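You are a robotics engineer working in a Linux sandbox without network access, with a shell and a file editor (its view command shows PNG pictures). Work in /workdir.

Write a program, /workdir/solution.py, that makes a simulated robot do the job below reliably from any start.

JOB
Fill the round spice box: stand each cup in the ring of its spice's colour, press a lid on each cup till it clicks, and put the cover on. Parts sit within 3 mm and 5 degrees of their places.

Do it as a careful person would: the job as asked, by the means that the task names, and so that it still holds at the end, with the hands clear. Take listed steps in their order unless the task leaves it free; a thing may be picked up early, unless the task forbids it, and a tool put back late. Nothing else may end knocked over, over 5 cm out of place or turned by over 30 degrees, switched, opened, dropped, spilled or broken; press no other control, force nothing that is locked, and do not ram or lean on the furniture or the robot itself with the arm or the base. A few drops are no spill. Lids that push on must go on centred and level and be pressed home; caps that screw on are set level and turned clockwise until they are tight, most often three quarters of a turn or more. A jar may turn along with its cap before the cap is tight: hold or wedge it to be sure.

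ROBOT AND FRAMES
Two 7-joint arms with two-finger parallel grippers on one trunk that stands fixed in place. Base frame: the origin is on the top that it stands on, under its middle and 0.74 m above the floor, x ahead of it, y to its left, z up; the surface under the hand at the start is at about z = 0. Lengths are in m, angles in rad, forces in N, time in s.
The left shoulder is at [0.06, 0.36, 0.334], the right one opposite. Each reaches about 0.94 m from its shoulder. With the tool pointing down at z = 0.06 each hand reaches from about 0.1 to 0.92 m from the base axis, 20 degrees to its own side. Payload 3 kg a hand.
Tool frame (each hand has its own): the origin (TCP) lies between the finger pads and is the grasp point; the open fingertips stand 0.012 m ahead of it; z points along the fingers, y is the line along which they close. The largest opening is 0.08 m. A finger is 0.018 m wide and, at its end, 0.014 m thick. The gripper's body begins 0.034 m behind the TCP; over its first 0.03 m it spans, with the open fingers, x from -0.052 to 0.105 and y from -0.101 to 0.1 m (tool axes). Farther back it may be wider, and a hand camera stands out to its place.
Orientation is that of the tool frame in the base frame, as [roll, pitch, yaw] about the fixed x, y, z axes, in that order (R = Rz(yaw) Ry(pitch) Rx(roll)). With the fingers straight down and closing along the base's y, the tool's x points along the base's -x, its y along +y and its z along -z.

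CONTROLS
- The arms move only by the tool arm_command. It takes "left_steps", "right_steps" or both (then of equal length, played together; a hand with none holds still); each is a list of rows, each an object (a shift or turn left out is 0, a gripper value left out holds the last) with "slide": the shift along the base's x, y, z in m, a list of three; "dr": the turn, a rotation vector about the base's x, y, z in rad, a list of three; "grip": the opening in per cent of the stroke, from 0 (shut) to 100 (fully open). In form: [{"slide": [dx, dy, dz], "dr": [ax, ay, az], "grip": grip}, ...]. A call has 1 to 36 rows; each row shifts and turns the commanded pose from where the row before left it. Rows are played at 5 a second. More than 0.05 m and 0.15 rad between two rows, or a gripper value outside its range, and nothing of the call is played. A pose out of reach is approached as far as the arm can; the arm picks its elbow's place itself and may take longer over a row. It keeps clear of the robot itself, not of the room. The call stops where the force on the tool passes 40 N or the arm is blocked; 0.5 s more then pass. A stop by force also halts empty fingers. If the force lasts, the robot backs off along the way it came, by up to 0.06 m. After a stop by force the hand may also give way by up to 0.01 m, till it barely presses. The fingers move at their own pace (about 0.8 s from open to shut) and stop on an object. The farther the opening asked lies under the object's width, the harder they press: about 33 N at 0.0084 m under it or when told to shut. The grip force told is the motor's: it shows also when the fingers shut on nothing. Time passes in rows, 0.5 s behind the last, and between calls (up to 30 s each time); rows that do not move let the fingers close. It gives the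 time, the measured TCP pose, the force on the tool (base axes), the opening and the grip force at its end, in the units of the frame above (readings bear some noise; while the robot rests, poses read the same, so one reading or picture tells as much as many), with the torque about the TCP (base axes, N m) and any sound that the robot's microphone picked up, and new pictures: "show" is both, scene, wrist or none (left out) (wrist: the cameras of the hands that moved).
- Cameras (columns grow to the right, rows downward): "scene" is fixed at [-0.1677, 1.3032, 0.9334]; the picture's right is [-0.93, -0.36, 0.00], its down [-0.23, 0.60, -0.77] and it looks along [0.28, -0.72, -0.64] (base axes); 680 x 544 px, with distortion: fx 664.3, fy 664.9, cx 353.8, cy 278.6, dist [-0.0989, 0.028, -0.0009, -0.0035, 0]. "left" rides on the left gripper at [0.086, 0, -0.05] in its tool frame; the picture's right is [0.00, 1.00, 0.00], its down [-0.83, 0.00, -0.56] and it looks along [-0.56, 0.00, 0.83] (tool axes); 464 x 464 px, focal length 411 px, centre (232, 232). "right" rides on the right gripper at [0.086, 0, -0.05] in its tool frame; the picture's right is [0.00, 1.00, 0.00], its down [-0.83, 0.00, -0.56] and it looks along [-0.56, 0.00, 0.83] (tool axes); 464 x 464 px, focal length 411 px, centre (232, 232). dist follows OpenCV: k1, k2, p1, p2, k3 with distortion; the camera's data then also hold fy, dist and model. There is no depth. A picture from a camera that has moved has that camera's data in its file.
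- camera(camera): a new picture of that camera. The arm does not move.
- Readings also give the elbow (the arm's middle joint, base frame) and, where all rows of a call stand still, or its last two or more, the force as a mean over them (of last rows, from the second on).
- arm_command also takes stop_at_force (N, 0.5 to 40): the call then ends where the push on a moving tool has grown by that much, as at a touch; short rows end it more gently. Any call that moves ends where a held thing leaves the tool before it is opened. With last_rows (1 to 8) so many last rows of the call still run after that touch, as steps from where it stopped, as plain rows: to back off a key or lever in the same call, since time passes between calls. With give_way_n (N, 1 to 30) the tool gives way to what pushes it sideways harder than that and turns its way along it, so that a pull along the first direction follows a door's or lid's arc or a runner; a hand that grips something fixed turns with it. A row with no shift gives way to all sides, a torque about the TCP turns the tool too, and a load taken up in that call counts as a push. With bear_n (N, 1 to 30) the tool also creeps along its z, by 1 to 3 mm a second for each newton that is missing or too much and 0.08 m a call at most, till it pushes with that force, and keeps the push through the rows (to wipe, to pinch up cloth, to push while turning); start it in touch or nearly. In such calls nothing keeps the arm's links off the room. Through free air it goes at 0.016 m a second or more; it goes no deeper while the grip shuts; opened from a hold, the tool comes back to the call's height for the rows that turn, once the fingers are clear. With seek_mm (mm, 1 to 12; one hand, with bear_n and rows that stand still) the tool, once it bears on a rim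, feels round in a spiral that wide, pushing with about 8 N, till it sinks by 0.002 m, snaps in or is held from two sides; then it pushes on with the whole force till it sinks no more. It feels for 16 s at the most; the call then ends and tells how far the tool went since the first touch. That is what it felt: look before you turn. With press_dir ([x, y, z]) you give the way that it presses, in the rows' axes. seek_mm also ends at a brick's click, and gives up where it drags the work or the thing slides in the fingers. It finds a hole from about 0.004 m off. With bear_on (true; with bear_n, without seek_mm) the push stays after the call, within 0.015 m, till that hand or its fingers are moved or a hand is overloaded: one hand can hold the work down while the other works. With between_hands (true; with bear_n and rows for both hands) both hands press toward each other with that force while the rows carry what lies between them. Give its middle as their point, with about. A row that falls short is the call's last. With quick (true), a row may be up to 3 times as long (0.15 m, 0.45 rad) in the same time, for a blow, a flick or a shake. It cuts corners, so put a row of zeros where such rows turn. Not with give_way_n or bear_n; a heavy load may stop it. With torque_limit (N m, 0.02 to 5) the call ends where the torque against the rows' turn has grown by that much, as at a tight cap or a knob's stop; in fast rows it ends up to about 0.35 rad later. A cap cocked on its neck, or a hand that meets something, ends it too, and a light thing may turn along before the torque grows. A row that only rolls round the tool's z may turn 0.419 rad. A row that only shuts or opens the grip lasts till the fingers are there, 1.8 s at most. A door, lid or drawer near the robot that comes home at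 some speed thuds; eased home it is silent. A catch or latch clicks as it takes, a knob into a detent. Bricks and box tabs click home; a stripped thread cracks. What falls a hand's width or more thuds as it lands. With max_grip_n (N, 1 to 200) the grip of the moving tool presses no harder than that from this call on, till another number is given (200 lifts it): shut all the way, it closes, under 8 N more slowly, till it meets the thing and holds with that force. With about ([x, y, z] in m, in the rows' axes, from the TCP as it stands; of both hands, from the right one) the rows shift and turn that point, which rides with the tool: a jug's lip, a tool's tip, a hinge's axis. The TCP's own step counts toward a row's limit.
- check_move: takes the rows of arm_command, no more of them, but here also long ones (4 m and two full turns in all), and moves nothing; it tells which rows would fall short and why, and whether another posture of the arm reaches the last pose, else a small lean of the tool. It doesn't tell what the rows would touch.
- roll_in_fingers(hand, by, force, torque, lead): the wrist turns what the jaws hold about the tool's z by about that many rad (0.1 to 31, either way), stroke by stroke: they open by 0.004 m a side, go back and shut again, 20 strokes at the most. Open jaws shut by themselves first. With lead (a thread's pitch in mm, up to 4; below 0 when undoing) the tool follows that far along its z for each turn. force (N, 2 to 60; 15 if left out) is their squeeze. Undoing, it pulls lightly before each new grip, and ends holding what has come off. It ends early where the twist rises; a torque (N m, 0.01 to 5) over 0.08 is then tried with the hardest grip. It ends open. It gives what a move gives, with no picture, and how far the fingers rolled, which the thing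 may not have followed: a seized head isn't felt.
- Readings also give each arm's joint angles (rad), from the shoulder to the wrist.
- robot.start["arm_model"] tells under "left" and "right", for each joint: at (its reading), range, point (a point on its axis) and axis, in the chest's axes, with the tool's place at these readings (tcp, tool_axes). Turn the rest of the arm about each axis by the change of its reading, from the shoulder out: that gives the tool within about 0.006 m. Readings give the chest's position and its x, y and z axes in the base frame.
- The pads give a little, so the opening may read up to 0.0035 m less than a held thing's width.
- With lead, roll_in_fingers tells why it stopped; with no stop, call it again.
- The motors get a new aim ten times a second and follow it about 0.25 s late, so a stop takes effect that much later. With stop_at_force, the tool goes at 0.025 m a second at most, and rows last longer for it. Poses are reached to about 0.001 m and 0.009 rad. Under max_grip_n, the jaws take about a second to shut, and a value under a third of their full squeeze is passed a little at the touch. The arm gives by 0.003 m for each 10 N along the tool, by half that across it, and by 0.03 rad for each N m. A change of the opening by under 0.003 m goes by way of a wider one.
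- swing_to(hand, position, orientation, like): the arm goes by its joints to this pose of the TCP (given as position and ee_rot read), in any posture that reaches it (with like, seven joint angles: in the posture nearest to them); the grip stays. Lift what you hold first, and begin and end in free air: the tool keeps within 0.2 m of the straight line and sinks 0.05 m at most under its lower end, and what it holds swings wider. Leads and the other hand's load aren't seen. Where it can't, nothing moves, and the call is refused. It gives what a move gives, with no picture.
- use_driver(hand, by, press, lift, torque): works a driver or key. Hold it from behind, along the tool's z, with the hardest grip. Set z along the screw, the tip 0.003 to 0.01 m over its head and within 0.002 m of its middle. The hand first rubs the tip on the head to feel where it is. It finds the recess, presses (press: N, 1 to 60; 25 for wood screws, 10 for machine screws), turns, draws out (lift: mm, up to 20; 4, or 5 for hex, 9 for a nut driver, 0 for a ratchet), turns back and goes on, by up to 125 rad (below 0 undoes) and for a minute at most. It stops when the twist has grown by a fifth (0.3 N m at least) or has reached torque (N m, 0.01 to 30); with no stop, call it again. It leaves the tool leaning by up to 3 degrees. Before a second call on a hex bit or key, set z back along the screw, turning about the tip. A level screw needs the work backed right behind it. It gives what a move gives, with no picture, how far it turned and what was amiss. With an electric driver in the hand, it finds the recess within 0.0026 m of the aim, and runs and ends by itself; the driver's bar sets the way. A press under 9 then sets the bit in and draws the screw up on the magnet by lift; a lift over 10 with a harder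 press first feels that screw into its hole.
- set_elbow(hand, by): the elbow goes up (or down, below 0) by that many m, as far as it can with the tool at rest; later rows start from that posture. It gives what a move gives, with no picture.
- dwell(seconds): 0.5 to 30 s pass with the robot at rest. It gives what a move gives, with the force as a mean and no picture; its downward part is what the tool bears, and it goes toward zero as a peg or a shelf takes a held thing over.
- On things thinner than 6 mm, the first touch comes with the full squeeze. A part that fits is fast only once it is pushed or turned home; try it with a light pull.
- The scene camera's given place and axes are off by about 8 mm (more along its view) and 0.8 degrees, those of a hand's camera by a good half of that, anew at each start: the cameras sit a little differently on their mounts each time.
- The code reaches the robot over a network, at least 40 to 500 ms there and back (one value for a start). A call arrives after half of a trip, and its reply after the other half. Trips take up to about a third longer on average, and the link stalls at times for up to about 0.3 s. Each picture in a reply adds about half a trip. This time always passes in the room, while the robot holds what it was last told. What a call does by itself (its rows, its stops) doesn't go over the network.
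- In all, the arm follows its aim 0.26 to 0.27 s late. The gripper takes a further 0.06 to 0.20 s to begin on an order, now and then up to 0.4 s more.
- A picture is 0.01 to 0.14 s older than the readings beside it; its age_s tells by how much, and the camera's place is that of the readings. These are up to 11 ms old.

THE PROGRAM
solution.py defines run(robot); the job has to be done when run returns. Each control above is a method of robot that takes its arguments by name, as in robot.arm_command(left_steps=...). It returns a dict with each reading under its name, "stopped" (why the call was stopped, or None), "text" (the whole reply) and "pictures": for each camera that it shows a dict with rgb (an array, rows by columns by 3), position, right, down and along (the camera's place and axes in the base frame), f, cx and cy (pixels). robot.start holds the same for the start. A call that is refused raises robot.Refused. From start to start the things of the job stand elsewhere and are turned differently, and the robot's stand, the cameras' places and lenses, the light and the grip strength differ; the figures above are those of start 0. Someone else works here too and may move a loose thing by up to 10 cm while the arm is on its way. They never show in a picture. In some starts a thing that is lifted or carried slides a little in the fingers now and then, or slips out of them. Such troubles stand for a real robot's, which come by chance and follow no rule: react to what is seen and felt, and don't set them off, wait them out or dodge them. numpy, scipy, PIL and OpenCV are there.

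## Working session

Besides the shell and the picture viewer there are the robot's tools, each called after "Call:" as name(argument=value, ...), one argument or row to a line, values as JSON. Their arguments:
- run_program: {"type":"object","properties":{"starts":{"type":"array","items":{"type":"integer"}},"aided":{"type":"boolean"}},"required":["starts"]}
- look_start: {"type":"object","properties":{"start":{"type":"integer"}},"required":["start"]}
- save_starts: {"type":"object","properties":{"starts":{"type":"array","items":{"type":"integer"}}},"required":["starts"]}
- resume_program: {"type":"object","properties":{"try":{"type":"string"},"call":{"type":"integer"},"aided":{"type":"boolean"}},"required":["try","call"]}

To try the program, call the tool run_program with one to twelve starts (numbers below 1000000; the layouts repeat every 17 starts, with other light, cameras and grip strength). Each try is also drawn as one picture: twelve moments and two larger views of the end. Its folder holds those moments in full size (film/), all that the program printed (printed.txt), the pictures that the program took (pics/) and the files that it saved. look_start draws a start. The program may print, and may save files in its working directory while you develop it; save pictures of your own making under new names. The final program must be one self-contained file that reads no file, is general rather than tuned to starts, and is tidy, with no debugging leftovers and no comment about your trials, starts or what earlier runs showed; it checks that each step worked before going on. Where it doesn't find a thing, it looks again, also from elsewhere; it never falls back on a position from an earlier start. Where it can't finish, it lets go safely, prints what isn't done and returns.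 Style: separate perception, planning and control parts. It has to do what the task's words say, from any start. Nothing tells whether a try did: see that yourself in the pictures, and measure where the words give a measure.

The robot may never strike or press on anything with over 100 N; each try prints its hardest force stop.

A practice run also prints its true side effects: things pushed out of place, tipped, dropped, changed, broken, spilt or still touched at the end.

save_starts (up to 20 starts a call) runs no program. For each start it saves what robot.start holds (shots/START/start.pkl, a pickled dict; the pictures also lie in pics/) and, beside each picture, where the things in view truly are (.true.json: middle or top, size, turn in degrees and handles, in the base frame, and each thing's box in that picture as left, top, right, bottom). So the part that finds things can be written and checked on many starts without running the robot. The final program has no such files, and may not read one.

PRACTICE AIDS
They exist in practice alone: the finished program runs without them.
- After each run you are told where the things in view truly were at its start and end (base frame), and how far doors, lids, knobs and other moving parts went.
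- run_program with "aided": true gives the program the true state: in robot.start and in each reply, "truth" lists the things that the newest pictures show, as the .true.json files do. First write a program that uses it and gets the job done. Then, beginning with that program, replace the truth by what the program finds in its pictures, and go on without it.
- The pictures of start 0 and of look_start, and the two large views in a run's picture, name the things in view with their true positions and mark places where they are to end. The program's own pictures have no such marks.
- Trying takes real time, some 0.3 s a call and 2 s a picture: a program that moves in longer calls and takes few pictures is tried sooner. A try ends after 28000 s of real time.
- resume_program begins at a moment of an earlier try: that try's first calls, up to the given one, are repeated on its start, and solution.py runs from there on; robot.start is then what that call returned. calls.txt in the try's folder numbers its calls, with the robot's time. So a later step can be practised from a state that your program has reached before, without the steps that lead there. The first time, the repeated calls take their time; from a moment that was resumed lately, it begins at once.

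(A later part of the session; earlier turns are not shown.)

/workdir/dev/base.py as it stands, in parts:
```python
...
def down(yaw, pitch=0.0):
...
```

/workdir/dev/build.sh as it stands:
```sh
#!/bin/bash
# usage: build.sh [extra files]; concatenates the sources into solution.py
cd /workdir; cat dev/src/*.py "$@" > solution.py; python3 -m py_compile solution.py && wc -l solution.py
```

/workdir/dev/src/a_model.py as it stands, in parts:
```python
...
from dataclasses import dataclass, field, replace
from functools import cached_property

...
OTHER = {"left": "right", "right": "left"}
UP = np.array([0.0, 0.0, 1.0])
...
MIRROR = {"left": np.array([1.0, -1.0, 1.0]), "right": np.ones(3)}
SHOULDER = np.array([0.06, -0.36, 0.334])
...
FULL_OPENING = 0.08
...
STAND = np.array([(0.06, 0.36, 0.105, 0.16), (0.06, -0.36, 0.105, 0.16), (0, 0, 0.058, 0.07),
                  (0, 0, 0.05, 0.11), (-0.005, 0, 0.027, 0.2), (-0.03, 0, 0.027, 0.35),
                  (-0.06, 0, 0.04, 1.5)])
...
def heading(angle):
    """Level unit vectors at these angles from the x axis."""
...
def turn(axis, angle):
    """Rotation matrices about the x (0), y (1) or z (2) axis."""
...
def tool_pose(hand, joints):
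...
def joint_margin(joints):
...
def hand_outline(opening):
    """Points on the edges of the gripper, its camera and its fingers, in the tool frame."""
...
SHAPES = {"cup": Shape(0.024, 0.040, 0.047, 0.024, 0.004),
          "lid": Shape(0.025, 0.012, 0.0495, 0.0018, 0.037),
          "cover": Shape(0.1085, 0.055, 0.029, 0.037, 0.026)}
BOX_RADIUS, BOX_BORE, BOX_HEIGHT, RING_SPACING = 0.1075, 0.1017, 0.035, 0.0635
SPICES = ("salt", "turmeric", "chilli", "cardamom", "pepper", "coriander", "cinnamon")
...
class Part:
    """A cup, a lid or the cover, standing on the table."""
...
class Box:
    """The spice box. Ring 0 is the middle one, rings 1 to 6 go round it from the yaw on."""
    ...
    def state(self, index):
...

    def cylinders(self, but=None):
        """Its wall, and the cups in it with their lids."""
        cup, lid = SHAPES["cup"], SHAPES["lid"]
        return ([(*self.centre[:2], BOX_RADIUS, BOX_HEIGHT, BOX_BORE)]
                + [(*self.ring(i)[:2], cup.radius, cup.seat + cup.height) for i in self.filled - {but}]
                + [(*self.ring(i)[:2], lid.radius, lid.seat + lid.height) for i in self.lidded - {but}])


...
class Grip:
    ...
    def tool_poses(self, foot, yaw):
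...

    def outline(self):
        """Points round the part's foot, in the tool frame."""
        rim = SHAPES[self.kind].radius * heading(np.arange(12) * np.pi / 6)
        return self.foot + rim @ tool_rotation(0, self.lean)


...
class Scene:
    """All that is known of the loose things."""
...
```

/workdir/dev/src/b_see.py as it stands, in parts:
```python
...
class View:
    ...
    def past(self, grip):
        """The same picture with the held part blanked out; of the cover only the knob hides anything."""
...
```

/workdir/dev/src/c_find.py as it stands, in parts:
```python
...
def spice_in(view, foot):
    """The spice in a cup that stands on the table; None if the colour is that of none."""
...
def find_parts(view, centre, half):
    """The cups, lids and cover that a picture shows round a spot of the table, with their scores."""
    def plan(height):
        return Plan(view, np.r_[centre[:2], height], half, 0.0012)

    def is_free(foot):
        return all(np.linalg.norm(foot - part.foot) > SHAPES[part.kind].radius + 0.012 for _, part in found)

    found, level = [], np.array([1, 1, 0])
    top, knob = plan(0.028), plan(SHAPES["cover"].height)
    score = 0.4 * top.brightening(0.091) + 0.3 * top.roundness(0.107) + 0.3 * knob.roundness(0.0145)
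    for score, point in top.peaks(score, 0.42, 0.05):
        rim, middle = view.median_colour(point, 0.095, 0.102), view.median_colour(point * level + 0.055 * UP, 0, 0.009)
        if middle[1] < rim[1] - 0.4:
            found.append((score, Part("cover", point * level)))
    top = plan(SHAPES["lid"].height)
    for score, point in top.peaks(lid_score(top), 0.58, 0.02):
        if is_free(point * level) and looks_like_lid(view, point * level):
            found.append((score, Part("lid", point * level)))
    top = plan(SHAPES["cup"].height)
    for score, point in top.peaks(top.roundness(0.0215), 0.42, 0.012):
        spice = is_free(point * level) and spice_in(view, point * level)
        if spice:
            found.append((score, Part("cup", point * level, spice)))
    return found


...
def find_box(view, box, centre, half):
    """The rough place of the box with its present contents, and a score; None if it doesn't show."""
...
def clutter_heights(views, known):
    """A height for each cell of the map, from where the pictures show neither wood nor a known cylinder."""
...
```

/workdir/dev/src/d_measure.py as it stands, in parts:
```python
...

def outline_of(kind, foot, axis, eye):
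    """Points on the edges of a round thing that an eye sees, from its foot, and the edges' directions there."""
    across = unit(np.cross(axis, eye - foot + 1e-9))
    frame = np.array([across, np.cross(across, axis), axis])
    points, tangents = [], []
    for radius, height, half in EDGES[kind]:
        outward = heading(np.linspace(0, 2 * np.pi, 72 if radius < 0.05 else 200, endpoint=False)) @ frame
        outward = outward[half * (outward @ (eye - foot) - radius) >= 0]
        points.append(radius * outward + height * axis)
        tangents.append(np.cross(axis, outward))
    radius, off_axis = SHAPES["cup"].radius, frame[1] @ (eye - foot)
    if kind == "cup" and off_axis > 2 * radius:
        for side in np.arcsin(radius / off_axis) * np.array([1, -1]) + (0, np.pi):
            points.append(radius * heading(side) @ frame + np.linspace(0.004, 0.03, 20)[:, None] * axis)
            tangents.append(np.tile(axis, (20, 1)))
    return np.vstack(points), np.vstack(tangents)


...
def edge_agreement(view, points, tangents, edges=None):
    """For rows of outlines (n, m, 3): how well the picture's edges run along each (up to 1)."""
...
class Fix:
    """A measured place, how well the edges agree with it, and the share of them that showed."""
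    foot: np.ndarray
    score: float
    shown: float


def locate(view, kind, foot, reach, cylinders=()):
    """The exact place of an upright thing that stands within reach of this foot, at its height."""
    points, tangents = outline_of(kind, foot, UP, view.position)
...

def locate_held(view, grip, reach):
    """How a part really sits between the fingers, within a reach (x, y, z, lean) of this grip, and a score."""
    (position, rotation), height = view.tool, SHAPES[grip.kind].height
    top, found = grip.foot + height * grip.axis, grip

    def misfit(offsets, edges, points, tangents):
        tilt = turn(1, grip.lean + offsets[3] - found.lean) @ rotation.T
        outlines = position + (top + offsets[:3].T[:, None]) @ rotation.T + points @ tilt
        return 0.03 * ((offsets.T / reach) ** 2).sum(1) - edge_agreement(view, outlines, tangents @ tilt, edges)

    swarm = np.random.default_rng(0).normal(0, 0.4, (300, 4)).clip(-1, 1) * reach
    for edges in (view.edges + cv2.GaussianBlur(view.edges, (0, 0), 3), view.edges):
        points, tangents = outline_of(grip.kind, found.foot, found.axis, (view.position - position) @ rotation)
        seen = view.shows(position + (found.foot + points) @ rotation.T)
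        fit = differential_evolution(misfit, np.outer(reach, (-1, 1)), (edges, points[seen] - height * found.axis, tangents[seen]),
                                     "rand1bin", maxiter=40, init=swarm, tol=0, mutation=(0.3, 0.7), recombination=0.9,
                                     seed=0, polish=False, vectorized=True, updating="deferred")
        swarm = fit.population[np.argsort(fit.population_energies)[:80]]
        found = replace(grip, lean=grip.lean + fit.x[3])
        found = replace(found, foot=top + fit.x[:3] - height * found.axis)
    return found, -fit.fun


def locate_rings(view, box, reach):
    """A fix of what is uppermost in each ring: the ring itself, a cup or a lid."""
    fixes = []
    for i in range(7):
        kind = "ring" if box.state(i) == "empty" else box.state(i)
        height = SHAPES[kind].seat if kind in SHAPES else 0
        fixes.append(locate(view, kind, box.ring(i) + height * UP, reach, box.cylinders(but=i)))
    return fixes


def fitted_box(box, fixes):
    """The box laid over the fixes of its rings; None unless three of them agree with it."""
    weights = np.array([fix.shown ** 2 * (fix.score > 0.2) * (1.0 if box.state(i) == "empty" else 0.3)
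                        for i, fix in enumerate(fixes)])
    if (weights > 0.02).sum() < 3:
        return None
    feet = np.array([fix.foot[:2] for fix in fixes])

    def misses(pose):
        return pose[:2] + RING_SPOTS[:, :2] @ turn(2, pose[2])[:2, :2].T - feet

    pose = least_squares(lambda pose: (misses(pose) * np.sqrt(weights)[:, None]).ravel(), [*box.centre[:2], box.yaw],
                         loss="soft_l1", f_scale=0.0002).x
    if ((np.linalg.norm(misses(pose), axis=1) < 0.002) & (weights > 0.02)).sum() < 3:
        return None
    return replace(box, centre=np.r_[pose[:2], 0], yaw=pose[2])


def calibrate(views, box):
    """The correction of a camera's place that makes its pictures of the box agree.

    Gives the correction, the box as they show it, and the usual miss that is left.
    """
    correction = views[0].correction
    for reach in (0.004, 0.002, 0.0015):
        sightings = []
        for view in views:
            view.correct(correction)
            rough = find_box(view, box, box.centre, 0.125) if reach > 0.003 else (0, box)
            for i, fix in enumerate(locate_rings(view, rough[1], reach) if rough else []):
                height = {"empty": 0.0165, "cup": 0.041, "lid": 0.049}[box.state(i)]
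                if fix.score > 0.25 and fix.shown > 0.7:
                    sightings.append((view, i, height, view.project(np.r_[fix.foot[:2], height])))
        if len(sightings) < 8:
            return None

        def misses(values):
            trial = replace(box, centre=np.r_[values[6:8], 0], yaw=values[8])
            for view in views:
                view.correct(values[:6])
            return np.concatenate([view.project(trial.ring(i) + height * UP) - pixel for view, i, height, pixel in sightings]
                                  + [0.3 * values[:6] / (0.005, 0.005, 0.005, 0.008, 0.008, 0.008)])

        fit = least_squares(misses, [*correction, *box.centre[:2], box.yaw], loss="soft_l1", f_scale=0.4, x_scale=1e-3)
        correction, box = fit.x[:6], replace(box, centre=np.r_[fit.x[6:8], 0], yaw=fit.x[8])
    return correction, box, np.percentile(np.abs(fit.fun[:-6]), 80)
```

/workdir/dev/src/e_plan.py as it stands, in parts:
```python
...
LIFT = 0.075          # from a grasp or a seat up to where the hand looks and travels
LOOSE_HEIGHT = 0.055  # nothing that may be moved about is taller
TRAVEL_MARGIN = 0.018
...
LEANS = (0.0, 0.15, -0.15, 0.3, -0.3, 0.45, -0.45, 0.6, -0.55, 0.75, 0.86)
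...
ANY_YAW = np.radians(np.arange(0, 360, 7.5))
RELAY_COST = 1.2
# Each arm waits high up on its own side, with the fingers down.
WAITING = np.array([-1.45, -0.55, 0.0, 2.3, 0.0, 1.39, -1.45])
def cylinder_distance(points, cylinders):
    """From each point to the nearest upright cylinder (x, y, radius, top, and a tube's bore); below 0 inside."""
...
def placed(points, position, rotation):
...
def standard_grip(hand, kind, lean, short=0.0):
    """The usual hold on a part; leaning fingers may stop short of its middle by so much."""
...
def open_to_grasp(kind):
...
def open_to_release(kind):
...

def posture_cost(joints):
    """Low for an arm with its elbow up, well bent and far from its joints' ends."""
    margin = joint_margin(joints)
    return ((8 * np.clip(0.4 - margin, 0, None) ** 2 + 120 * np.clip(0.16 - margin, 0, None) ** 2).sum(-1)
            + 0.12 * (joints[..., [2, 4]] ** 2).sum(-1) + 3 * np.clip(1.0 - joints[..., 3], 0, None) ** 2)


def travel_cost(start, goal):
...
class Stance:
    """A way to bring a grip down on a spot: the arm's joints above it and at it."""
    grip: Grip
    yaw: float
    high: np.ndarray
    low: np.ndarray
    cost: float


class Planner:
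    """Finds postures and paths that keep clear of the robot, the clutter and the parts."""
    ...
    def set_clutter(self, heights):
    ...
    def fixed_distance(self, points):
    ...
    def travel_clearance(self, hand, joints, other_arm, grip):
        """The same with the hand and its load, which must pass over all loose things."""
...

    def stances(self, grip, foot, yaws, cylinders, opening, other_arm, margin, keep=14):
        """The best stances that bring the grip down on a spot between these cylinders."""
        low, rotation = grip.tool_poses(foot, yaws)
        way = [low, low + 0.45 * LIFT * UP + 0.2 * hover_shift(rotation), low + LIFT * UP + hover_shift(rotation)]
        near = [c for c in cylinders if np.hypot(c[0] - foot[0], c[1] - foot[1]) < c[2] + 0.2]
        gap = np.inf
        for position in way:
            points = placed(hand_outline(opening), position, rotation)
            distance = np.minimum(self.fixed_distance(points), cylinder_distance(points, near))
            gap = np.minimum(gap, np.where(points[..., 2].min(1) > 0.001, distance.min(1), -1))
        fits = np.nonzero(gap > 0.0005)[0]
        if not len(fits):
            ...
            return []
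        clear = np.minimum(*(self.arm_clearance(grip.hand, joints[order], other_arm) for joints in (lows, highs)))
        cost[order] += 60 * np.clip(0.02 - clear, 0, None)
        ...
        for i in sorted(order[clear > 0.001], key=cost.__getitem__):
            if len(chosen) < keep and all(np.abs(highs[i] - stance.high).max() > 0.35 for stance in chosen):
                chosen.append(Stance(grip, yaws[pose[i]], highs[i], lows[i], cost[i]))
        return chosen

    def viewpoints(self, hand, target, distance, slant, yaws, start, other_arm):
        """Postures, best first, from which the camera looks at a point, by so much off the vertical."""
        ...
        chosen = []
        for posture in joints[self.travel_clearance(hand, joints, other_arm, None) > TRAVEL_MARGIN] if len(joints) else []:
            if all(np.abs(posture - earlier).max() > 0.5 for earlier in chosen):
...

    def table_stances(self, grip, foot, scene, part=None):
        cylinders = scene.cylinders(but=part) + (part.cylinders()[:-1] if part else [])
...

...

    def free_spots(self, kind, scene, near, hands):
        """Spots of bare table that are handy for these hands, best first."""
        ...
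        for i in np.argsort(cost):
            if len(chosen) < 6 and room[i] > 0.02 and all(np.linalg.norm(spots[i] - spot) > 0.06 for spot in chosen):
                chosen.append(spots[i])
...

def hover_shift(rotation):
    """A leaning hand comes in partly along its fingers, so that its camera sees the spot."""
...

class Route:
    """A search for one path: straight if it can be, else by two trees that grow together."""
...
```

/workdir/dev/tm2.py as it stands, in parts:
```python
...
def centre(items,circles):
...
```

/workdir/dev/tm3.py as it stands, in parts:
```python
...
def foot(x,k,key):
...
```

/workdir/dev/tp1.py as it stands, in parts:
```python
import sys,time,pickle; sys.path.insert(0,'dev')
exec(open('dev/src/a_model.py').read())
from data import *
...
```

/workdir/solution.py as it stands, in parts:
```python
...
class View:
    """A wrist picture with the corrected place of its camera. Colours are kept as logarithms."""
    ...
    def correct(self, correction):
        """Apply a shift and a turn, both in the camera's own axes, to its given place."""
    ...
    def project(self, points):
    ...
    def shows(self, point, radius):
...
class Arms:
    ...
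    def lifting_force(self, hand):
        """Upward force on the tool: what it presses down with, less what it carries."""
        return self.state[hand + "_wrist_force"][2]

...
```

```bash
cd /workdir && python3 - <<'EOF'
p='dev/src/a_model.py'; s=open(p).read()
s=s.replace('''    foot: np.ndarray
    spice: str = ""

    @property
    def name(self):
        return f"{self.spice} {self.kind}".strip()
''','''    foot: np.ndarray
    spice: str = ""
    trust: float = 0.0  # the scores of its sightings, summed
''')
s=s.replace('''    def cylinders(self, but=None):
        """Its wall, and''','''    def seat(self, kind, index):
        return self.ring(index) + SHAPES[kind].seat * UP

    def cylinders(self, but=None):
        """Its wall, and''')
s=s.replace('''    def cylinders(self, but=None):
        return ([cylinder for part in self.parts if part is not but for cylinder in part.cylinders()]
                + [(*self.box.centre[:2], BOX_RADIUS, BOX_HEIGHT)] + self.box.cylinders())''','''    def part_cylinders(self, but=None):
        return [cylinder for part in self.parts if part is not but for cylinder in part.cylinders()]

    def cylinders(self, but=None):
        return self.part_cylinders(but) + [(*self.box.centre[:2], BOX_RADIUS, BOX_HEIGHT)] + self.box.cylinders()[1:]''')
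s=s.replace('''    def outline(self):
        """Points round the part's foot''','''    def foot_at(self, tool):
        return tool[0] + tool[1] @ self.foot

    def outline(self):
        """Points round the part's foot''')
open(p,'w').write(s)

p='dev/src/c_find.py'; s=open(p).read()
s=s.replace('''with their scores."""
    def plan''','''"""
    def plan''').replace('of the table, """','of the table."""')
s=s.replace("+ 0.012 for _, part in found)","+ 0.012 for part in found)")
s=s.replace('found.append((score, Part("cover", point * level)))','found.append(Part("cover", point * level, trust=score))')
s=s.replace('found.append((score, Part("lid", point * level)))','found.append(Part("lid", point * level, trust=score))')
s=s.replace('found.append((score, Part("cup", point * level, spice)))','found.append(Part("cup", point * level, spice, score))')
open(p,'w').write(s)

p='dev/src/d_measure.py'; s=open(p).read()
a=s.index('def locate_held'); b=s.index('def locate_rings')
s=s[:a]+'''def fit_hold(view, grip, reach, seed):
    """The grip within a reach (x, y, z, lean) of this one whose outline suits the picture best, and a score."""
    (position, rotation), height = view.tool, SHAPES[grip.kind].height
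    top, found = grip.foot + height * grip.axis, grip

    def misfit(offsets, edges, points, tangents):
        tilt = turn(1, grip.lean + offsets[3] - found.lean) @ rotation.T
        outlines = position + (top + offsets[:3].T[:, None]) @ rotation.T + points @ tilt
        return 0.03 * ((offsets.T / reach) ** 2).sum(1) - edge_agreement(view, outlines, tangents @ tilt, edges)

    swarm = np.random.default_rng(seed).normal(0, 0.4, (300, 4)).clip(-1, 1) * reach
    for edges in (view.edges + cv2.GaussianBlur(view.edges, (0, 0), 3), view.edges):
        points, tangents = outline_of(grip.kind, found.foot, found.axis, (view.position - position) @ rotation)
        seen = view.shows(position + (found.foot + points) @ rotation.T)
        if seen.sum() < 30:
            return grip, 0.0
        fit = differential_evolution(misfit, np.outer(reach, (-1, 1)), (edges, points[seen] - height * found.axis, tangents[seen]),
                                     "rand1bin", maxiter=40, init=swarm, tol=0, mutation=(0.3, 0.7), recombination=0.9,
                                     seed=seed, polish=False, vectorized=True, updating="deferred")
        swarm = fit.population[np.argsort(fit.population_energies)[:80]]
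        found = replace(grip, lean=grip.lean + fit.x[3])
        found = replace(found, foot=top + fit.x[:3] - height * found.axis)
    return found, -fit.fun


def locate_held(view, grip):
    """How a part really sits between the fingers, and a score. The search widens until it is found."""
    best = grip, 0.0
    for seed, width in enumerate((0.002, 0.006, 0.006, 0.012, 0.012, 0.012)):
        best = max(best, fit_hold(view, grip, np.array([width, 0.002, width, 25 * width]), seed), key=lambda fit: fit[1])
        if best[1] > SURE_SCORE:
            break
    return best


def update_parts(scene, view, half):
    """Bring the parts on the table up to date with what a picture shows so far round its middle."""
    sighted = [part for part in find_parts(view, view.aim(), half)
               if np.linalg.norm(part.foot - scene.box.centre) > BOX_RADIUS + SHAPES[part.kind].radius - 0.015]
    for part in list(scene.parts):
        same = [other for other in sighted if (other.kind, other.spice) == (part.kind, part.spice)
                and np.linalg.norm(other.foot - part.foot) < 0.025]
        fix = locate(view, part.kind, same[0].foot if same else part.foot, 0.006, scene.cylinders(but=part))
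        if same:
            sighted.remove(same[0])
            part.foot, part.trust = fix.foot, part.trust + same[0].trust
        elif fix.shown > 0.85 and fix.score < FAIR_SCORE and np.abs(part.foot - view.aim()).max() < half:
            scene.parts.remove(part)
    scene.parts += sighted


'''+s[b:]
s=s.replace('''}


def outline_of''','''}
FAIR_SCORE, SURE_SCORE = 0.4, 0.62


def outline_of''')
a=s.index('def calibrate')
s=s[:a]+'''def confirm_box(view, box):
    """The box shifted to where a close picture shows it; None if it isn't about there."""
    fixes = locate_rings(view, box, 0.004) + [locate(view, "box", box.centre, 0.004, box.cylinders()[1:])]
    places = [box.ring(i) for i in range(7)] + [box.centre]
    weights = np.array([fix.shown if fix.shown > 0.25 else 0 for fix in fixes])
    good = weights * [fix.score > FAIR_SCORE for fix in fixes]
    if good.sum() < max(0.5, 0.7 * weights.sum()):
        return None
    shift = np.average([fix.foot - place for fix, place in zip(fixes, places)], 0, good)
    return fitted_box(box, fixes[:7]) or replace(box, centre=box.centre + shift * [1, 1, 0])


def locate_box(view, box):
    """The box at or near its last place; None if the picture doesn't show it."""
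    found = confirm_box(view, box)
    rough = None if found else find_box(view, box, view.aim(), 0.22)
    return confirm_box(view, rough[1]) if rough else found


def calibrate(views, box):
    """The corrections of the cameras' places that make their pictures of the empty box agree.

    Gives them with the box as they show it; None if no corrections do that.
    """
    values = np.r_[np.zeros(12), box.centre[:2], box.yaw]

    def apply(values):
        for view in views:
            view.correct(values[:12].reshape(2, 6)[HANDS.index(view.hand)])
        return replace(box, centre=np.r_[values[12:14], 0], yaw=values[14])

    def misses(values, sightings):
        trial = apply(values)
        return np.concatenate([view.project(trial.ring(i) + RING_TOP * UP) - pixel for view, i, pixel in sightings]
                              + [0.3 * values[:12] / np.tile(np.repeat((0.005, 0.008), 3), 2)])

    for reach in (0.004, 0.002, 0.0015):
        sightings, placed_box = [], apply(values)
        for view in views:
            rough = find_box(view, placed_box, placed_box.centre, 0.125) if reach > 0.003 else (0, placed_box)
            sightings += [(view, i, view.project(fix.foot + RING_TOP * UP))
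                          for i, fix in enumerate(locate_rings(view, rough[1], reach) if rough else [])
                          if fix.score > FAIR_SCORE and fix.shown > 0.7]
        if len(sightings) < 3 * len(views):
            return None
        fit = least_squares(misses, values, loss="soft_l1", f_scale=0.4, x_scale=1e-3, args=(sightings,))
        values = fit.x
    if np.percentile(np.abs(fit.fun[:-12]), 90) > 1.5:
        return None
    return dict(zip(HANDS, values[:12].reshape(2, 6))), apply(values)
'''
s=s.replace("FAIR_SCORE, SURE_SCORE = 0.4, 0.62\n","FAIR_SCORE, SURE_SCORE = 0.4, 0.62\nRING_TOP = 0.0165\n")
s=s.replace('''        kind = "ring" if box.state(i) == "empty" else box.state(i)
        height = SHAPES[kind].seat if kind in SHAPES else 0
        fixes.append(locate(view, kind, box.ring(i) + height * UP, reach, box.cylinders(but=i)))
    return fixes''','''        kind, foot = ("ring", box.ring(i)) if box.state(i) == "empty" else (box.state(i), box.seat(box.state(i), i))
        fixes.append(locate(view, kind, foot, reach, box.cylinders(but=i)))
    return fixes''')
s=s.replace("(fix.score > 0.2) *","(fix.score > FAIR_SCORE) *")
open(p,'w').write(s)

p='dev/src/e_plan.py'; s=open(p).read()
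a=s.index('    def stances('); b=s.index('        fits = np.nonzero')
s=s[:a]+'''    def finger_room(self, way, rotation, cylinders, opening):
        """For each way down, the least gap between the hand and the things round it."""
        middle = way[0].mean(0)
        near = [c for c in cylinders if np.hypot(c[0] - middle[0], c[1] - middle[1]) < c[2] + 0.2]
        gap = np.inf
        for position in way:
            points = placed(hand_outline(opening), position, rotation)
            distance = np.minimum(self.fixed_distance(points), cylinder_distance(points, near))
            gap = np.minimum(gap, np.where(points[..., 2].min(1) > 0.0005, distance.min(1), -1))
        return gap

    def stances(self, grip, foot, yaws, cylinders, opening, margin):
        """The best stances that bring the grip down on a spot between these cylinders."""
        low, rotation = grip.tool_poses(foot, yaws)
        way = way_up(low, rotation)
        gap = self.finger_room(way, rotation, cylinders, opening)
'''+s[b:]
s=s.replace("joints[order], other_arm) for joints","joints[order], WAITING) for joints").replace("len(chosen) < keep and","len(chosen) < 14 and")
s=s.replace("Stance(grip, yaws[pose[i]],","Stance(grip, foot, yaws[pose[i]],").replace('''    grip: Grip
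    yaw: float
''','''    grip: Grip
    foot: np.ndarray
    yaw: float
''')
s=s.replace("slant, yaws, start, other_arm):","slant, yaws, start):").replace("self.travel_clearance(hand, joints, other_arm, None) > TRAVEL","self.travel_clearance(hand, joints, WAITING, None) > TRAVEL")
a=s.index('    def table_stances('); b=s.index('    def free_spots(')
s=s[:a]+'''    def table_stances(self, grip, foot, scene, part=None, yaws=ANY_YAW):
        """For taking this part from the table, or for setting one down on it."""
        cylinders = scene.cylinders(but=part) + (part.cylinders()[:-1] if part else [])
        return self.stances(grip, foot, yaws, cylinders, open_to_grasp(grip.kind), 0.03)

    def seat_stances(self, grip, scene, ring, yaws=None):
        """For a cup or a lid in this ring, or for the cover on the box."""
        if abs(grip.lean) > 0.5:
            return []
        box = scene.box
        stances = self.stances(grip, box.seat(grip.kind, ring), box.yaw + ANY_YAW if yaws is None else yaws,
                               scene.part_cylinders() + box.cylinders(but=ring), open_to_release(grip.kind), 0.06)
        return [replace(stance, cost=stance.cost + posture_cost(stance.low) + 6 * grip.lean ** 2) for stance in stances]

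    def transfers(self, part, scene, ring, joints):
        """Ways to move a part, best first: a stance to take it, and one on which it can then be brought down.

        That is over its seat if the same grip serves there; else over a spot where it can be taken anew.
        """
        seats = {(hand, lean): self.seat_stances(standard_grip(hand, part.kind, lean), scene, ring)
                 for hand in HANDS for lean in LEANS}
        least, finisher = min(((stances[0].cost, hand) for (hand, _), stances in seats.items() if stances), default=(0, None))
        options = []
        for lean, short in [(lean, 0) for lean in LEANS] + [(lean, 0.004) for lean in LEANS[-3:]]:
            penalty = 1.5 * lean ** 2 + 200 * short
            if finisher is None or (len(options) > 8 and sorted(cost for cost, *_ in options)[8] < least + penalty):
                continue
            for hand in HANDS:
                for take in self.table_stances(standard_grip(hand, part.kind, lean, short), part.foot, scene, part):
                    direct = min((seat.cost + travel_cost(take.high, seat.high) for seat in seats[hand, lean]), default=np.inf)
                    cost = take.cost + penalty + travel_cost(joints[hand], take.high)
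                    options += [(cost + direct, take, True)] if direct < np.inf else []
                    options.append((cost + least + RELAY_COST, take, False))
        rest = replace(scene, parts=[other for other in scene.parts if other is not part])
        for _, take, direct in sorted(options, key=lambda option: option[0])[:24]:
            grip = take.grip
            puts = self.to_seat(grip, rest, ring, take.high) if direct else self.to_table(grip, scene, take.high, finisher)
            put = next(puts, None)
            if put:
                yield take, put

    def reachable(self, stances, start):
        """Of the best few stances, those to which the load can be carried upright."""
        for stance in sorted(stances, key=lambda stance: stance.cost + travel_cost(start, stance.high))[:3]:
            if self.route(stance.grip.hand, start, stance.high, WAITING, stance.grip, 40):
                yield stance

    def to_seat(self, grip, scene, ring, start):
        yield from self.reachable(self.seat_stances(grip, scene, ring), start)

    def to_table(self, grip, scene, start, next_hand):
        for spot in self.free_spots(grip.kind, scene, tool_pose(grip.hand, start)[0][0], {grip.hand, next_hand}):
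            yield from self.reachable(self.table_stances(grip, spot, scene), start)

'''+s[b:]
s=s.replace("len(chosen) < 6 and room","len(chosen) < 3 and room").replace("RELAY_COST = 1.2","RELAY_COST = 1.5")
a=s.index('def hover_shift'); b=s.index('class Route')
s=s[:a]+s[b:]
s=s.replace('''def posture_cost(''','''def way_up(low, rotation):
    """Three tool positions from a low one up. A leaning hand also backs off, so that its camera sees the spot."""
    back = -0.7 * LIFT * rotation[..., 2] * np.array([1, 1, 0])
    return [low, low + 0.45 * LIFT * UP + 0.2 * back, low + LIFT * UP + back]


def posture_cost(''')
open(p,'w').write(s)
EOF
cat > dev/src/f_ctl.py <<'EOF'


# ======================================================================================
# Control
# ======================================================================================

MOST_ROWS = 36
GUARD_FORCE = 5  # a move through what should be free air ends at this touch


class Arms:
    """Turns postures, short straight moves and grips into calls of the robot, and keeps its last readings."""

    def __init__(self, robot):
        self.robot, self.state = robot, robot.start
        self.corrections = {hand: np.zeros(6) for hand in HANDS}

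    def joints(self, hand):
        return np.array(self.state[hand + "_joint angles"])

    def pose(self, hand):
        return np.array(self.state[hand + "_position"]), Rotation.from_euler("xyz", self.state[hand + "_ee_rot"]).as_matrix()

    def opening(self, hand):
        return self.state[hand + "_opening"]

    def heard_click(self):
        return any(sound in str(self.state.get("heard")) for sound in ("snap", "click"))

    def picture(self, hand):
        """A picture from the wrist, once that has come to rest."""
        self.state = self.robot.dwell(seconds=0.5)
        picture = self.robot.camera(camera=hand)["pictures"][hand]
        return View(hand, picture, self.pose(hand), self.opening(hand), self.corrections[hand])

    def rows(self, hand, rows, **options):
        """False if the robot is stopped."""
        self.state = self.robot.arm_command(**{hand + "_steps": rows}, **options)
        return not self.state["stopped"]

    def set_opening(self, hand, opening):
        self.rows(hand, [{"grip": float(np.clip(100 * opening / FULL_OPENING, 0, 100))}])

    def swing(self, hand, joints):
        """Go by the joints to a posture. False if the robot refuses or is stopped."""
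        position, rotation = (part[0] for part in tool_pose(hand, joints))
        try:
            self.state = self.robot.swing_to(hand=hand, position=position.tolist(), like=np.asarray(joints).tolist(),
                                             orientation=Rotation.from_matrix(rotation).as_euler("xyz").tolist())
        except self.robot.Refused:
            return False
        return not self.state["stopped"]

    def slide(self, hand, way, rotation=None, step=0.012, **options):
        """Go straight from point to point nearby, turning on the first stretch. False if the robot is stopped."""
        here, axes = self.pose(hand)
        spin = np.zeros(3) if rotation is None else Rotation.from_matrix(rotation @ axes.T).as_rotvec()
        rows = []
        for point in way:
            count = int(max(np.linalg.norm(point - here) / step, np.linalg.norm(spin) / 0.06)) + 1
            rows += [{"slide": ((point - here) / count).tolist(), "dr": (spin / count).tolist()}] * count
            here, spin = point, np.zeros(3)
        return all(self.rows(hand, rows[i:i + MOST_ROWS], **options) for i in range(0, len(rows), MOST_ROWS))

    def bring_foot(self, grip, foot):
        """Take out what is left between the place of the grip's foot and its aim."""
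        for _ in range(3):
            miss = foot - grip.foot_at(self.pose(grip.hand))
            if np.abs(miss).max() < 0.0005:
                break
            if not self.slide(grip.hand, [self.pose(grip.hand)[0] + miss], stop_at_force=GUARD_FORCE):
                return False
        return True

    def push_down(self, hand, depth, force):
        """Go slowly down by so much, or until the tool pushes with this force. True if it did push."""
        return not self.slide(hand, [self.pose(hand)[0] - depth * UP], step=0.0015, stop_at_force=force)
EOF
cat > dev/src/g_job.py <<'EOF'


# ======================================================================================
# The job
# ======================================================================================

SAFE_HEIGHT = 0.42
SURVEY_BEARINGS = {"left": (1.2, 0.45, -0.3, -1.0), "right": (-0.9, -0.1, 0.55, 1.1)}
# Distance, slant, yaw and sideways aim of the pictures of the box by which a camera is calibrated.
CALIBRATION_VIEWS = ((0.3, 0.0, 0.7, 0.0), (0.2, 0.6, -0.6, 0.03), (0.22, 0.3, 0.6, -0.04),
                     (0.19, 0.6, 1.8, -0.03), (0.22, 0.3, 3.0, 0.04), (0.2, 0.5, 4.2, 0.0))
ENTRY = {"cup": 0.017, "lid": 0.011, "cover": 0.013}  # over its seat, a part is lined up at this height
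SEAT_FORCE = {"cup": 6, "lid": 12, "cover": 6}
ATTEMPTS = 10


class Setback(Exception):
    """A step didn't go as planned; the job looks again and tries anew."""


class Job:
    def __init__(self, robot):
        self.arms, self.planner, self.scene = Arms(robot), Planner(), Scene()
        self.load = None       # the grip on the part that a hand holds
        self.last_spot = None  # where the part in work was last known to be
        self.covered = False

    # ---- getting about

    def follow(self, hand, goal):
        """Take one arm to a posture. False if there is no way or the robot refuses it."""
        grip = self.load if self.load and self.load.hand == hand else None
        route = self.planner.route(hand, self.arms.joints(hand), goal, self.arms.joints(OTHER[hand]), grip)
        arrived = route is not None and all(self.arms.swing(hand, posture) for posture in route)
        self.check_load()
        return arrived

    def park(self, hand):
        return np.abs(self.arms.joints(hand) - WAITING).max() < 0.2 or self.follow(hand, WAITING)

    def travel(self, hand, goal):
        self.park(OTHER[hand])
        return self.follow(hand, goal)

    def rise(self, hand):
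        """Go up from wherever the hand is low, to a height at which it can travel."""
        position, rotation = self.arms.pose(hand)
        lowest = self.load.foot_at((position, rotation))[2] if self.load else position[2] - 0.015
        if lowest < LOOSE_HEIGHT + TRAVEL_MARGIN:
            self.arms.slide(hand, way_up(position, rotation)[1:], stop_at_force=15)

    # ---- looking

    def look(self, hand, target, distance, slant, yaws):
        """A picture of a spot; None if the hand can't get to such a view."""
        for posture in self.planner.viewpoints(hand, target, distance, slant, np.atleast_1d(yaws), self.arms.joints(hand)):
            if self.travel(hand, posture):
                return self.arms.picture(hand)
        return None

    def look_from_above(self, spot, distance):
        for hand in sorted(HANDS, key=lambda hand: np.linalg.norm(spot - SHOULDER * MIRROR[hand])):
            for slant in (0.1, 0.4):
                view = self.look(hand, spot, distance, slant, ANY_YAW[::3])
                if view:
                    return view
        return None

    def survey(self, swivel=0.0):
        """Pictures of the whole table from high up."""
        views = []
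        for hand, bearings in SURVEY_BEARINGS.items():
            base = SHOULDER * MIRROR[hand] * [1, 1, 0]
            self.arms.set_opening(hand, FULL_OPENING)
            rounds = [(bearing + swivel, 0.325) for bearing in bearings] + [(bearings[2] - swivel, 0.53), (bearings[1], 0.53)]
            views += [self.look(hand, base + reach * heading(bearing), 0.56, -0.06, bearing + np.array([0, -0.2, 0.2]))
                      for bearing, reach in rounds]
        return [view for view in views if view]

    def read_survey(self, views):
        self.scene.parts = []
        for view in views:
            view.correct(self.arms.corrections[view.hand])
            update_parts(self.scene, view, 0.33)
        self.planner.set_clutter(clutter_heights(views, self.scene.cylinders() + list(STAND)))

    def sight_box(self, views):
        known = self.scene.box or Box(np.zeros(3), 0.0)
        found = [sighting for view in views if (sighting := find_box(view, known, view.aim(), 0.33))]
        if found:
            self.scene.box = max(found, key=lambda sighting: sighting[0])[1]
        return bool(found)

    def calibrate_cameras(self):
        views = []
        for hand in HANDS:
            for distance, slant, yaw, aside in CALIBRATION_VIEWS:
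                yaw = yaw * MIRROR[hand][1]
                aim = self.scene.box.centre + RING_TOP * UP + aside * heading(yaw + np.pi / 2)
                views.append(self.look(hand, aim, distance, slant, yaw + np.linspace(-0.5, 0.5, 5)))
        result = calibrate([view for view in views if view], self.scene.box)
        if result:
            self.arms.corrections, self.scene.box = result
        return bool(result)

    def get_to_know_the_table(self):
        for hand in HANDS:
            position = self.arms.pose(hand)[0]
            self.arms.slide(hand, [np.r_[position[:2], max(position[2], SAFE_HEIGHT)]], step=0.04)
        for swivel in (0.0, 0.3, -0.3):
            views = self.survey(swivel)
            if self.sight_box(views):
                self.read_survey(views)
                if self.calibrate_cameras():
                    self.read_survey(views)
                    return True
        return False

    def wanted(self, kind, spice):
        """The parts that would do, the best first. If none is known, it looks for one."""
        def matching():
            return [part for part in self.scene.parts if (part.kind, part.spice) == (kind, spice)]

        if not matching() and self.last_spot is not None:
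            view = self.look_from_above(self.last_spot * [1, 1, 0], 0.4)
            if view:
                update_parts(self.scene, view, 0.25)
        for swivel in (0.0, 0.3):
            for view in [] if matching() else self.survey(swivel):
                update_parts(self.scene, view, 0.33)
        return sorted(matching(), key=lambda part: -part.trust)

    def find_box_again(self):
        view = self.look_from_above(self.scene.box.centre, 0.4)
        if not (view and self.sight_box([view])) and not self.sight_box(self.survey()):
            raise Setback("the box isn't to be seen")
        view = self.look_from_above(self.scene.box.centre, 0.26)
        self.scene.box = (view and locate_box(view, self.scene.box)) or self.scene.box

    # ---- taking a part

    def check_load(self):
        if self.load and self.arms.opening(self.load.hand) < SHAPES[self.load.kind].grip_width - 0.005:
            self.last_spot, self.load = self.load.foot_at(self.arms.pose(self.load.hand)), None
            raise Setback("it has left the fingers")

    def measure_load(self, view):
        grip, score = locate_held(view, self.load)
        note("held", (grip.foot - self.load.foot) * 1e3, round(grip.lean - self.load.lean, 3), round(score, 2))
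        if score > FAIR_SCORE:
            self.load = grip
        return score > FAIR_SCORE

    def pick_up(self, kind, spice, ring):
        """Take a part that would do. Gives the stance on which it is to be brought down."""
        for part in self.wanted(kind, spice)[:3]:
            for take, put in self.planner.transfers(part, self.scene, ring, {hand: self.arms.joints(hand) for hand in HANDS}):
                note("take", part, take, put)
                if self.travel(take.grip.hand, take.high):
                    self.grasp(part, take)
                    return put
        raise Setback("none is found within reach")

    def grasp(self, part, stance):
        grip, hand, self.last_spot = stance.grip, stance.grip.hand, part.foot
        self.arms.set_opening(hand, open_to_grasp(part.kind))
        view = self.arms.picture(hand)
        update_parts(self.scene, view, 0.15)
        fix = locate(view, part.kind, part.foot, 0.008)
        note("hover", fix, (fix.foot - stance.foot) * 1e3, spice_in(view, fix.foot))
        if part not in self.scene.parts or fix.score < FAIR_SCORE:
            self.scene.parts = [other for other in self.scene.parts if other is not part]
            raise Setback("it isn't where it was seen")
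        part.foot = fix.foot
        if (np.linalg.norm(part.foot - stance.foot) > 0.012
                or not self.planner.table_stances(grip, part.foot, self.scene, part, np.array([stance.yaw]))):
            raise Setback("things aren't placed as they were")
        low, rotation = grip.tool_poses(part.foot, stance.yaw)
        if not self.arms.slide(hand, way_up(low, rotation)[1::-1], rotation, stop_at_force=GUARD_FORCE):
            raise Setback("the fingers met something on the way down")
        fix = locate(self.arms.picture(hand), part.kind, part.foot, 0.004)
        note("low", fix, (fix.foot - part.foot) * 1e3, (grip.foot_at(self.arms.pose(hand)) - fix.foot) * 1e3)
        if fix.score < FAIR_SCORE:
            raise Setback("it isn't between the fingers")
        self.arms.bring_foot(grip, fix.foot)
        self.arms.set_opening(hand, 0)
        if abs(self.arms.opening(hand) - SHAPES[part.kind].grip_width) > 0.003:
            self.arms.set_opening(hand, open_to_grasp(part.kind))
            raise Setback("the fingers didn't close on it")
        self.load = grip
        self.scene.parts.remove(part)
        self.arms.slide(hand, way_up(self.arms.pose(hand)[0], rotation)[1:])
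        self.check_load()

    # ---- bringing it down

    def lower(self, foot, yaw, entry):
        """Bring the load down until it is lined up at this height over a spot."""
        low, rotation = self.load.tool_poses(foot, yaw)
        free = (self.arms.slide(self.load.hand, [way_up(low, rotation)[1], low + entry * UP], rotation, stop_at_force=GUARD_FORCE)
                and self.arms.bring_foot(self.load, foot + entry * UP))
        self.check_load()
        if not free:
            raise Setback("it met something on the way down")

    def let_go(self):
        hand, kind, self.load = self.load.hand, self.load.kind, None
        self.arms.set_opening(hand, open_to_release(kind))
        self.arms.slide(hand, way_up(*self.arms.pose(hand))[1:], stop_at_force=GUARD_FORCE)

    def set_down(self, stance, spice):
        """Stand the load on the table."""
        hand, kind = self.load.hand, self.load.kind
        view = self.arms.picture(hand)
        self.measure_load(view)
        update_parts(self.scene, view.past(self.load), 0.15)
        if not self.planner.table_stances(stance.grip, stance.foot, self.scene, yaws=np.array([stance.yaw])):
            raise Setback("the spot for it isn't free")
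        self.lower(stance.foot, stance.yaw, 0.005)
        self.arms.push_down(hand, 0.008, 3)
        self.scene.parts.append(Part(kind, self.load.foot_at(self.arms.pose(hand)) * [1, 1, 0], spice, trust=99))
        self.let_go()

    def find_seat(self, view, stance, ring):
        """Where the load's foot is to go, by a picture from above the seat."""
        kind, view = self.load.kind, view.past(self.load)
        box = locate_box(view, self.scene.box)
        if box is None:
            raise BoxLost
        self.scene.box, seat = box, box.seat(kind, ring)
        fix = locate_rings(view, box, 0.0025)[ring]
        note("seat", fix, (fix.foot - seat) * 1e3, (seat - stance.foot) * 1e3)
        if kind != "cover" and fix.score > FAIR_SCORE and fix.shown > 0.3:
            seat = np.r_[fix.foot[:2], seat[2]]
        if (np.linalg.norm(seat - stance.foot) > 0.012 or abs(self.load.lean - stance.grip.lean) > 0.1
                or not self.planner.seat_stances(self.load, self.scene, ring, np.array([stance.yaw]))):
            raise Setback("the box or the hold isn't as planned")
        return seat

    def seat(self, stance, ring):
        """Put the load in its place, and let go once it is seen to sit there."""
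        hand, kind = self.load.hand, self.load.kind
        view = self.arms.picture(hand)
        self.measure_load(view)
        seat = self.find_seat(view, stance, ring)
        self.lower(seat, stance.yaw, ENTRY[kind])
        note("entry", (self.load.foot_at(self.arms.pose(hand)) - seat) * 1e3)
        clicked = False
        for force in SEAT_FORCE[kind] * np.array([1, 1, 1.5]):
            gap = self.load.foot_at(self.arms.pose(hand))[2] - seat[2]
            self.arms.push_down(hand, max(gap, 0) + force / 3000 + 0.001, float(force))
            clicked |= self.arms.heard_click()
            self.check_load()
            note("pushed", (self.load.foot_at(self.arms.pose(hand)) - seat) * 1e3, clicked, self.arms.state[hand + "_wrist_force"], self.arms.state["stopped"] is not None)
            if clicked if kind == "lid" else self.load.foot_at(self.arms.pose(hand))[2] < seat[2] + 0.0015:
                break
        view = self.arms.picture(hand)
        fix = locate(view, kind, seat, 0.002)
        note("seated", fix, (fix.foot - seat) * 1e3)
        if fix.score < FAIR_SCORE and not clicked:
            raise Setback("it didn't go home")
        self.let_go()

    def carry_on(self, ring):
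        """Stances for a load that is in hand: over its seat if it can get there, else over the table."""
        grip, start = self.load, self.arms.joints(self.load.hand)
        yield from self.planner.to_seat(grip, self.scene, ring, start)
        yield from self.planner.to_table(grip, self.scene, start, grip.hand)

    def fit(self, kind, ring):
        """Bring the part that belongs in this ring, or on the box, to its seat."""
        spice = self.scene.box.spices[ring] if kind == "cup" else ""
        for _ in range(ATTEMPTS):
            try:
                planned = [] if self.load else [self.pick_up(kind, spice, ring)]
                stance = next((put for put in chain(planned, self.carry_on(ring)) if self.travel(self.load.hand, put.high)), None)
                if stance is None:
                    raise Setback("there is no way on with it")
                if stance.foot[2] > 0:
                    self.seat(stance, ring)
                    return True
                self.set_down(stance, spice)
            except Setback as setback:
                print(f"{spice} {kind}: {setback}".strip())
                for hand in HANDS:
                    self.rise(hand)
        return False

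    def work(self):
        if not self.get_to_know_the_table():
            return
        for spice in SPICES:
            ring = self.scene.box.spices.index(spice)
            if not self.fit("cup", ring):
                return
            self.scene.box.filled.add(ring)
        for ring in range(7):
            if not self.fit("lid", ring):
                return
            self.scene.box.lidded.add(ring)
        self.covered = self.fit("cover", 0)
        for hand in HANDS:
            self.park(hand)


class BoxLost(Setback):
    pass


def run(robot):
    Job(robot).work()
EOF
sed -i 's/^from functools import cached_property/from functools import cached_property\nfrom itertools import chain/' dev/src/a_model.py
cat > dev/x.py <<'EOF'


# ---- development only
import pickle, time, traceback
np.set_printoptions(precision=2, suppress=True, linewidth=200)
_SPY = {}
def _fmt(a):
    if isinstance(a, Fix): return f"fix({a.foot[0]:.4f},{a.foot[1]:.4f} s{a.score:.2f} v{a.shown:.2f})"
    if isinstance(a, Part): return f"{a.spice} {a.kind}({a.foot[0]:.3f},{a.foot[1]:.3f} t{a.trust:.1f})"
    if isinstance(a, Stance): return f"[{a.grip.hand} lean {a.grip.lean:.2f} yaw {a.yaw:.2f} at {a.foot.round(3).tolist()} c{a.cost:.1f} m{joint_margin(a.low).min():.2f}]"
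    return str(a)
def note(*a):
    s = _SPY.get('s'); print(f"  {s.t:6.1f} #{s.n} p{len(s.pics)-1}" if s else '', *map(_fmt, a))
class Spy:
    def __init__(s, robot):
        s.r, s.start, s.Refused, s.t, s.n, s.pics, s.log, s.truth = robot, robot.start, robot.Refused, 0, 0, [], [], None
    def __getattr__(s, name):
        def call(**k):
            try: r = getattr(s.r, name)(**k)
            except s.Refused as e: note('REFUSED', name, str(e)[:200]); raise
            s.n += 1; s.t = r.get('time_s', s.t)
            if r.get('stopped') and 'as much as was asked' not in r['stopped']: note('STOPPED', name, r['stopped'][:200])
            if r.get('heard') and r['heard'] != 'snap': note('HEARD', r['heard'])
            s.log.append((name, k, {a: b for a, b in r.items() if a not in ('pictures', 'text')}))
            if name == 'camera':
                job = _SPY['job']; h = k['camera']; pic = dict(r['pictures'][h]); pic['rgb'] = cv2.imencode('.png', pic['rgb'])[1]
                import copy
                s.pics.append(dict(hand=h, pic=pic, tool=job.arms.pose(h), opening=job.arms.opening(h), corr=job.arms.corrections[h], truth=r.get('truth'), n=s.n,
                                   box=job.scene.box and copy.deepcopy(vars(job.scene.box)), parts=[dict(vars(p)) for p in job.scene.parts], load=job.load and dict(vars(job.load))))
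            return r
        return call
_run = run
_Job = Job
class Job(_Job):
    def __init__(self, robot):
        super().__init__(robot); _SPY['job'] = self
    def calibrate_cameras(self):
        ok = super().calibrate_cameras(); note('calibrated', ok, {h: c * 1e3 for h, c in self.arms.corrections.items()}, self.scene.box.centre * 1e3, np.degrees(self.scene.box.yaw), self.scene.box.spices); return ok
    def read_survey(self, views):
        super().read_survey(views); note('survey', len(views), *self.scene.parts)
def run(robot):
    s = _SPY['s'] = Spy(robot); t0 = time.time()
    try: _run(s)
    except Exception: traceback.print_exc(file=__import__('sys').stdout)
    finally:
        pickle.dump(dict(pics=s.pics, log=s.log), open('spy.pkl', 'wb'))
        print('\n' * 3, 'real', round(time.time() - t0), 'cpu', round(time.process_time()))
EOF
dev/build.sh dev/x.py; python3 -m pyflakes solution.py 2>/dev/null | head
```

```text
1527 solution.py
```

Call:
run_program(
  starts=[2],
  aided=true,
)

```text
start 2: the program ran to its end; ended at 432 s after 200 calls; force stops 0; side effects: dabba turmeric is still touched; picture: runs/015_start2/film.png
truly, at the start (base frame, m): round spice box middle [0.367, -0.062, 0.018], turned -86.0 degrees; salt cup middle [0.377, -0.319, 0.02], turned 112.0 degrees; turmeric cup middle [0.304, -0.473, 0.02], turned -118.0 degrees; chilli cup middle [0.253, -0.227, 0.02], turned -108.0 degrees; cardamom cup middle [0.46, -0.224, 0.02], turned 55.0 degrees; pepper cup middle [0.163, -0.163, 0.02], turned 45.0 degrees; coriander cup middle [0.281, -0.343, 0.02], turned 4.0 degrees; cinnamon cup middle [0.474, -0.432, 0.02], turned 141.0 degrees; box cover middle [0.41, 0.195, 0.028], turned 84.0 degrees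; cup lid middle [0.355, -0.229, 0.006], turned 24.0 degrees; cup lid middle [0.074, -0.224, 0.006], turned 38.0 degrees; cup lid middle [0.202, 0.061, 0.006], turned 115.0 degrees; cup lid middle [0.198, -0.022, 0.006], turned -145.0 degrees; cup lid middle [0.47, 0.355, 0.006], turned 178.0 degrees; cup lid middle [0.051, 0.148, 0.006], turned 49.0 degrees; cup lid middle [0.148, 0.264, 0.006], turned 161.0 degrees
truly, at the end (base frame, m): round spice box middle [0.367, -0.062, 0.018], turned -86.0 degrees; salt cup middle [0.367, -0.061, 0.024], turned 131.0 degrees; turmeric cup middle [0.322, -0.041, 0.098], turned 118.0 degrees; chilli cup middle [0.253, -0.227, 0.02], turned -108.0 degrees; pepper cup middle [0.163, -0.163, 0.02], turned 45.0 degrees; coriander cup middle [0.281, -0.343, 0.02], turned 4.0 degrees; cinnamon cup middle [0.474, -0.432, 0.02], turned 141.0 degrees; box cover middle [0.41, 0.195, 0.028], turned 84.0 degrees; cup lid middle [0.074, -0.224, 0.006], turned 38.0 degrees; cup lid middle [0.202, 0.061, 0.006], turned 115.0 degrees; cup lid middle [0.198, -0.022, 0.006], turned -145.0 degrees; cup lid middle [0.47, 0.355, 0.006], turned 178.0 degrees; cup lid middle [0.051, 0.148, 0.006], turned 49.0 degrees; cup lid middle [0.148, 0.264, 0.006], turned 161.0 degrees; leaflet middle [0.651, -0.034, 0.133], turned -91.0 degrees
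0.0337 s0.73 v0.85) [ 0.  0. -4.] [0.01 0.1  0.  ]
   305.8 #144 p32 entry [-0.33  0.07 16.72]
   309.4 #145 p32 pushed [-0.13 -0.23  0.02] False [0.5, -0.1, 0.3] True
   310.5 #147 p33 seated fix(0.3090,-0.0332 s0.34 v0.63) [-1.2   0.46  0.  ]
turmeric cup: it didn't go home
   316.3 #151 p34 held [ 0.27  0.1  -0.35] 0.002 0.6
   316.3 #151 p34 seat fix(0.3103,-0.0337 s0.73 v0.86) [ 0.  0. -4.] [ 0.06 -0.02  0.  ]
   325.3 #153 p34 entry [-0.41  0.05 17.08]
   328.6 #154 p34 pushed [ 0.09 -0.45  0.58] False [-0.9, 0.1, 0.5] True
   329.7 #156 p35 seated fix(0.3094,-0.0335 s0.33 v0.63) [-0.92  0.17  0.  ]
turmeric cup: it didn't go home
   335.7 #160 p36 held [-0.42 -0.01  0.11] 0.002 0.59
   335.7 #160 p36 seat fix(0.3101,-0.0335 s0.73 v0.85) [ 0.  0. -4.] [-0.22  0.16  0.  ]
   347.1 #164 p36 entry [-0.37  0.09 16.69]
   350.4 #165 p36 pushed [0.43 0.29 0.49] False [-0.1, -0.3, -0.4] True
   351.5 #167 p37 seated fix(0.3095,-0.0324 s0.29 v0.64) [-0.57  1.09  0.  ]
turmeric cup: it didn't go home
   357.6 #171 p38 held [-0.17 -0.12 -0.06] 0.001 0.58
   357.6 #171 p38 seat fix(0.3100,-0.0335 s0.73 v0.85) [ 0.  0. -4.] [-0.05  0.02  0.  ]
   366.2 #172 p38 entry [ 0.23  0.03 17.19]
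   369.7 #173 p38 pushed [ 0.2  -0.04  0.59] False [-0.6, -0.6, -0.2] True
   370.8 #175 p39 seated fix(0.3083,-0.0328 s0.29 v0.62) [-1.72  0.74  0.  ]
turmeric cup: it didn't go home
   376.6 #179 p40 held [ 0.08 -0.07 -0.06] 0.0 0.59
   376.6 #179 p40 seat fix(0.3100,-0.0334 s0.73 v0.84) [ 0.  0. -4.] [0.   0.07 0.  ]
   385.6 #180 p40 entry [ 0.39  0.06 17.23]
   389.1 #181 p40 pushed [0.79 0.86 0.43] False [0.1, 0.5, -0.5] True
   390.2 #183 p41 seated fix(0.3081,-0.0319 s0.28 v0.65) [-1.96  1.55  0.  ]
turmeric cup: it didn't go home
   396.1 #187 p42 held [ 0.13  0.05 -0.23] -0.0 0.6
   396.1 #187 p42 seat fix(0.3102,-0.0336 s0.73 v0.84) [ 0.  0. -4.] [ 0.17 -0.13  0.  ]
   404.0 #188 p42 entry [ 0.42 -0.14 17.41]
   407.4 #189 p42 pushed [0.22 0.26 0.91] False [-0.3, -0.4, 0.5] True
   408.4 #191 p43 seated fix(0.3089,-0.0324 s0.28 v0.64) [-1.32  1.2   0.  ]
turmeric cup: it didn't go home
   414.4 #195 p44 held [-0.    0.18  0.14] 0.001 0.59
   414.4 #195 p44 seat fix(0.3102,-0.0336 s0.73 v0.82) [ 0.  0. -4.] [-0.   -0.08  0.  ]
   423.1 #196 p44 entry [-0.26  0.23 17.27]
   426.5 #197 p44 pushed [-0.56  0.23  0.67] False [0.0, 0.1, -0.3] True
   427.6 #199 p45 seated fix(0.3086,-0.0329 s0.29 v0.63) [-1.6   0.74  0.  ]
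turmeric cup: it didn't go home



 real 572 cpu 121
```

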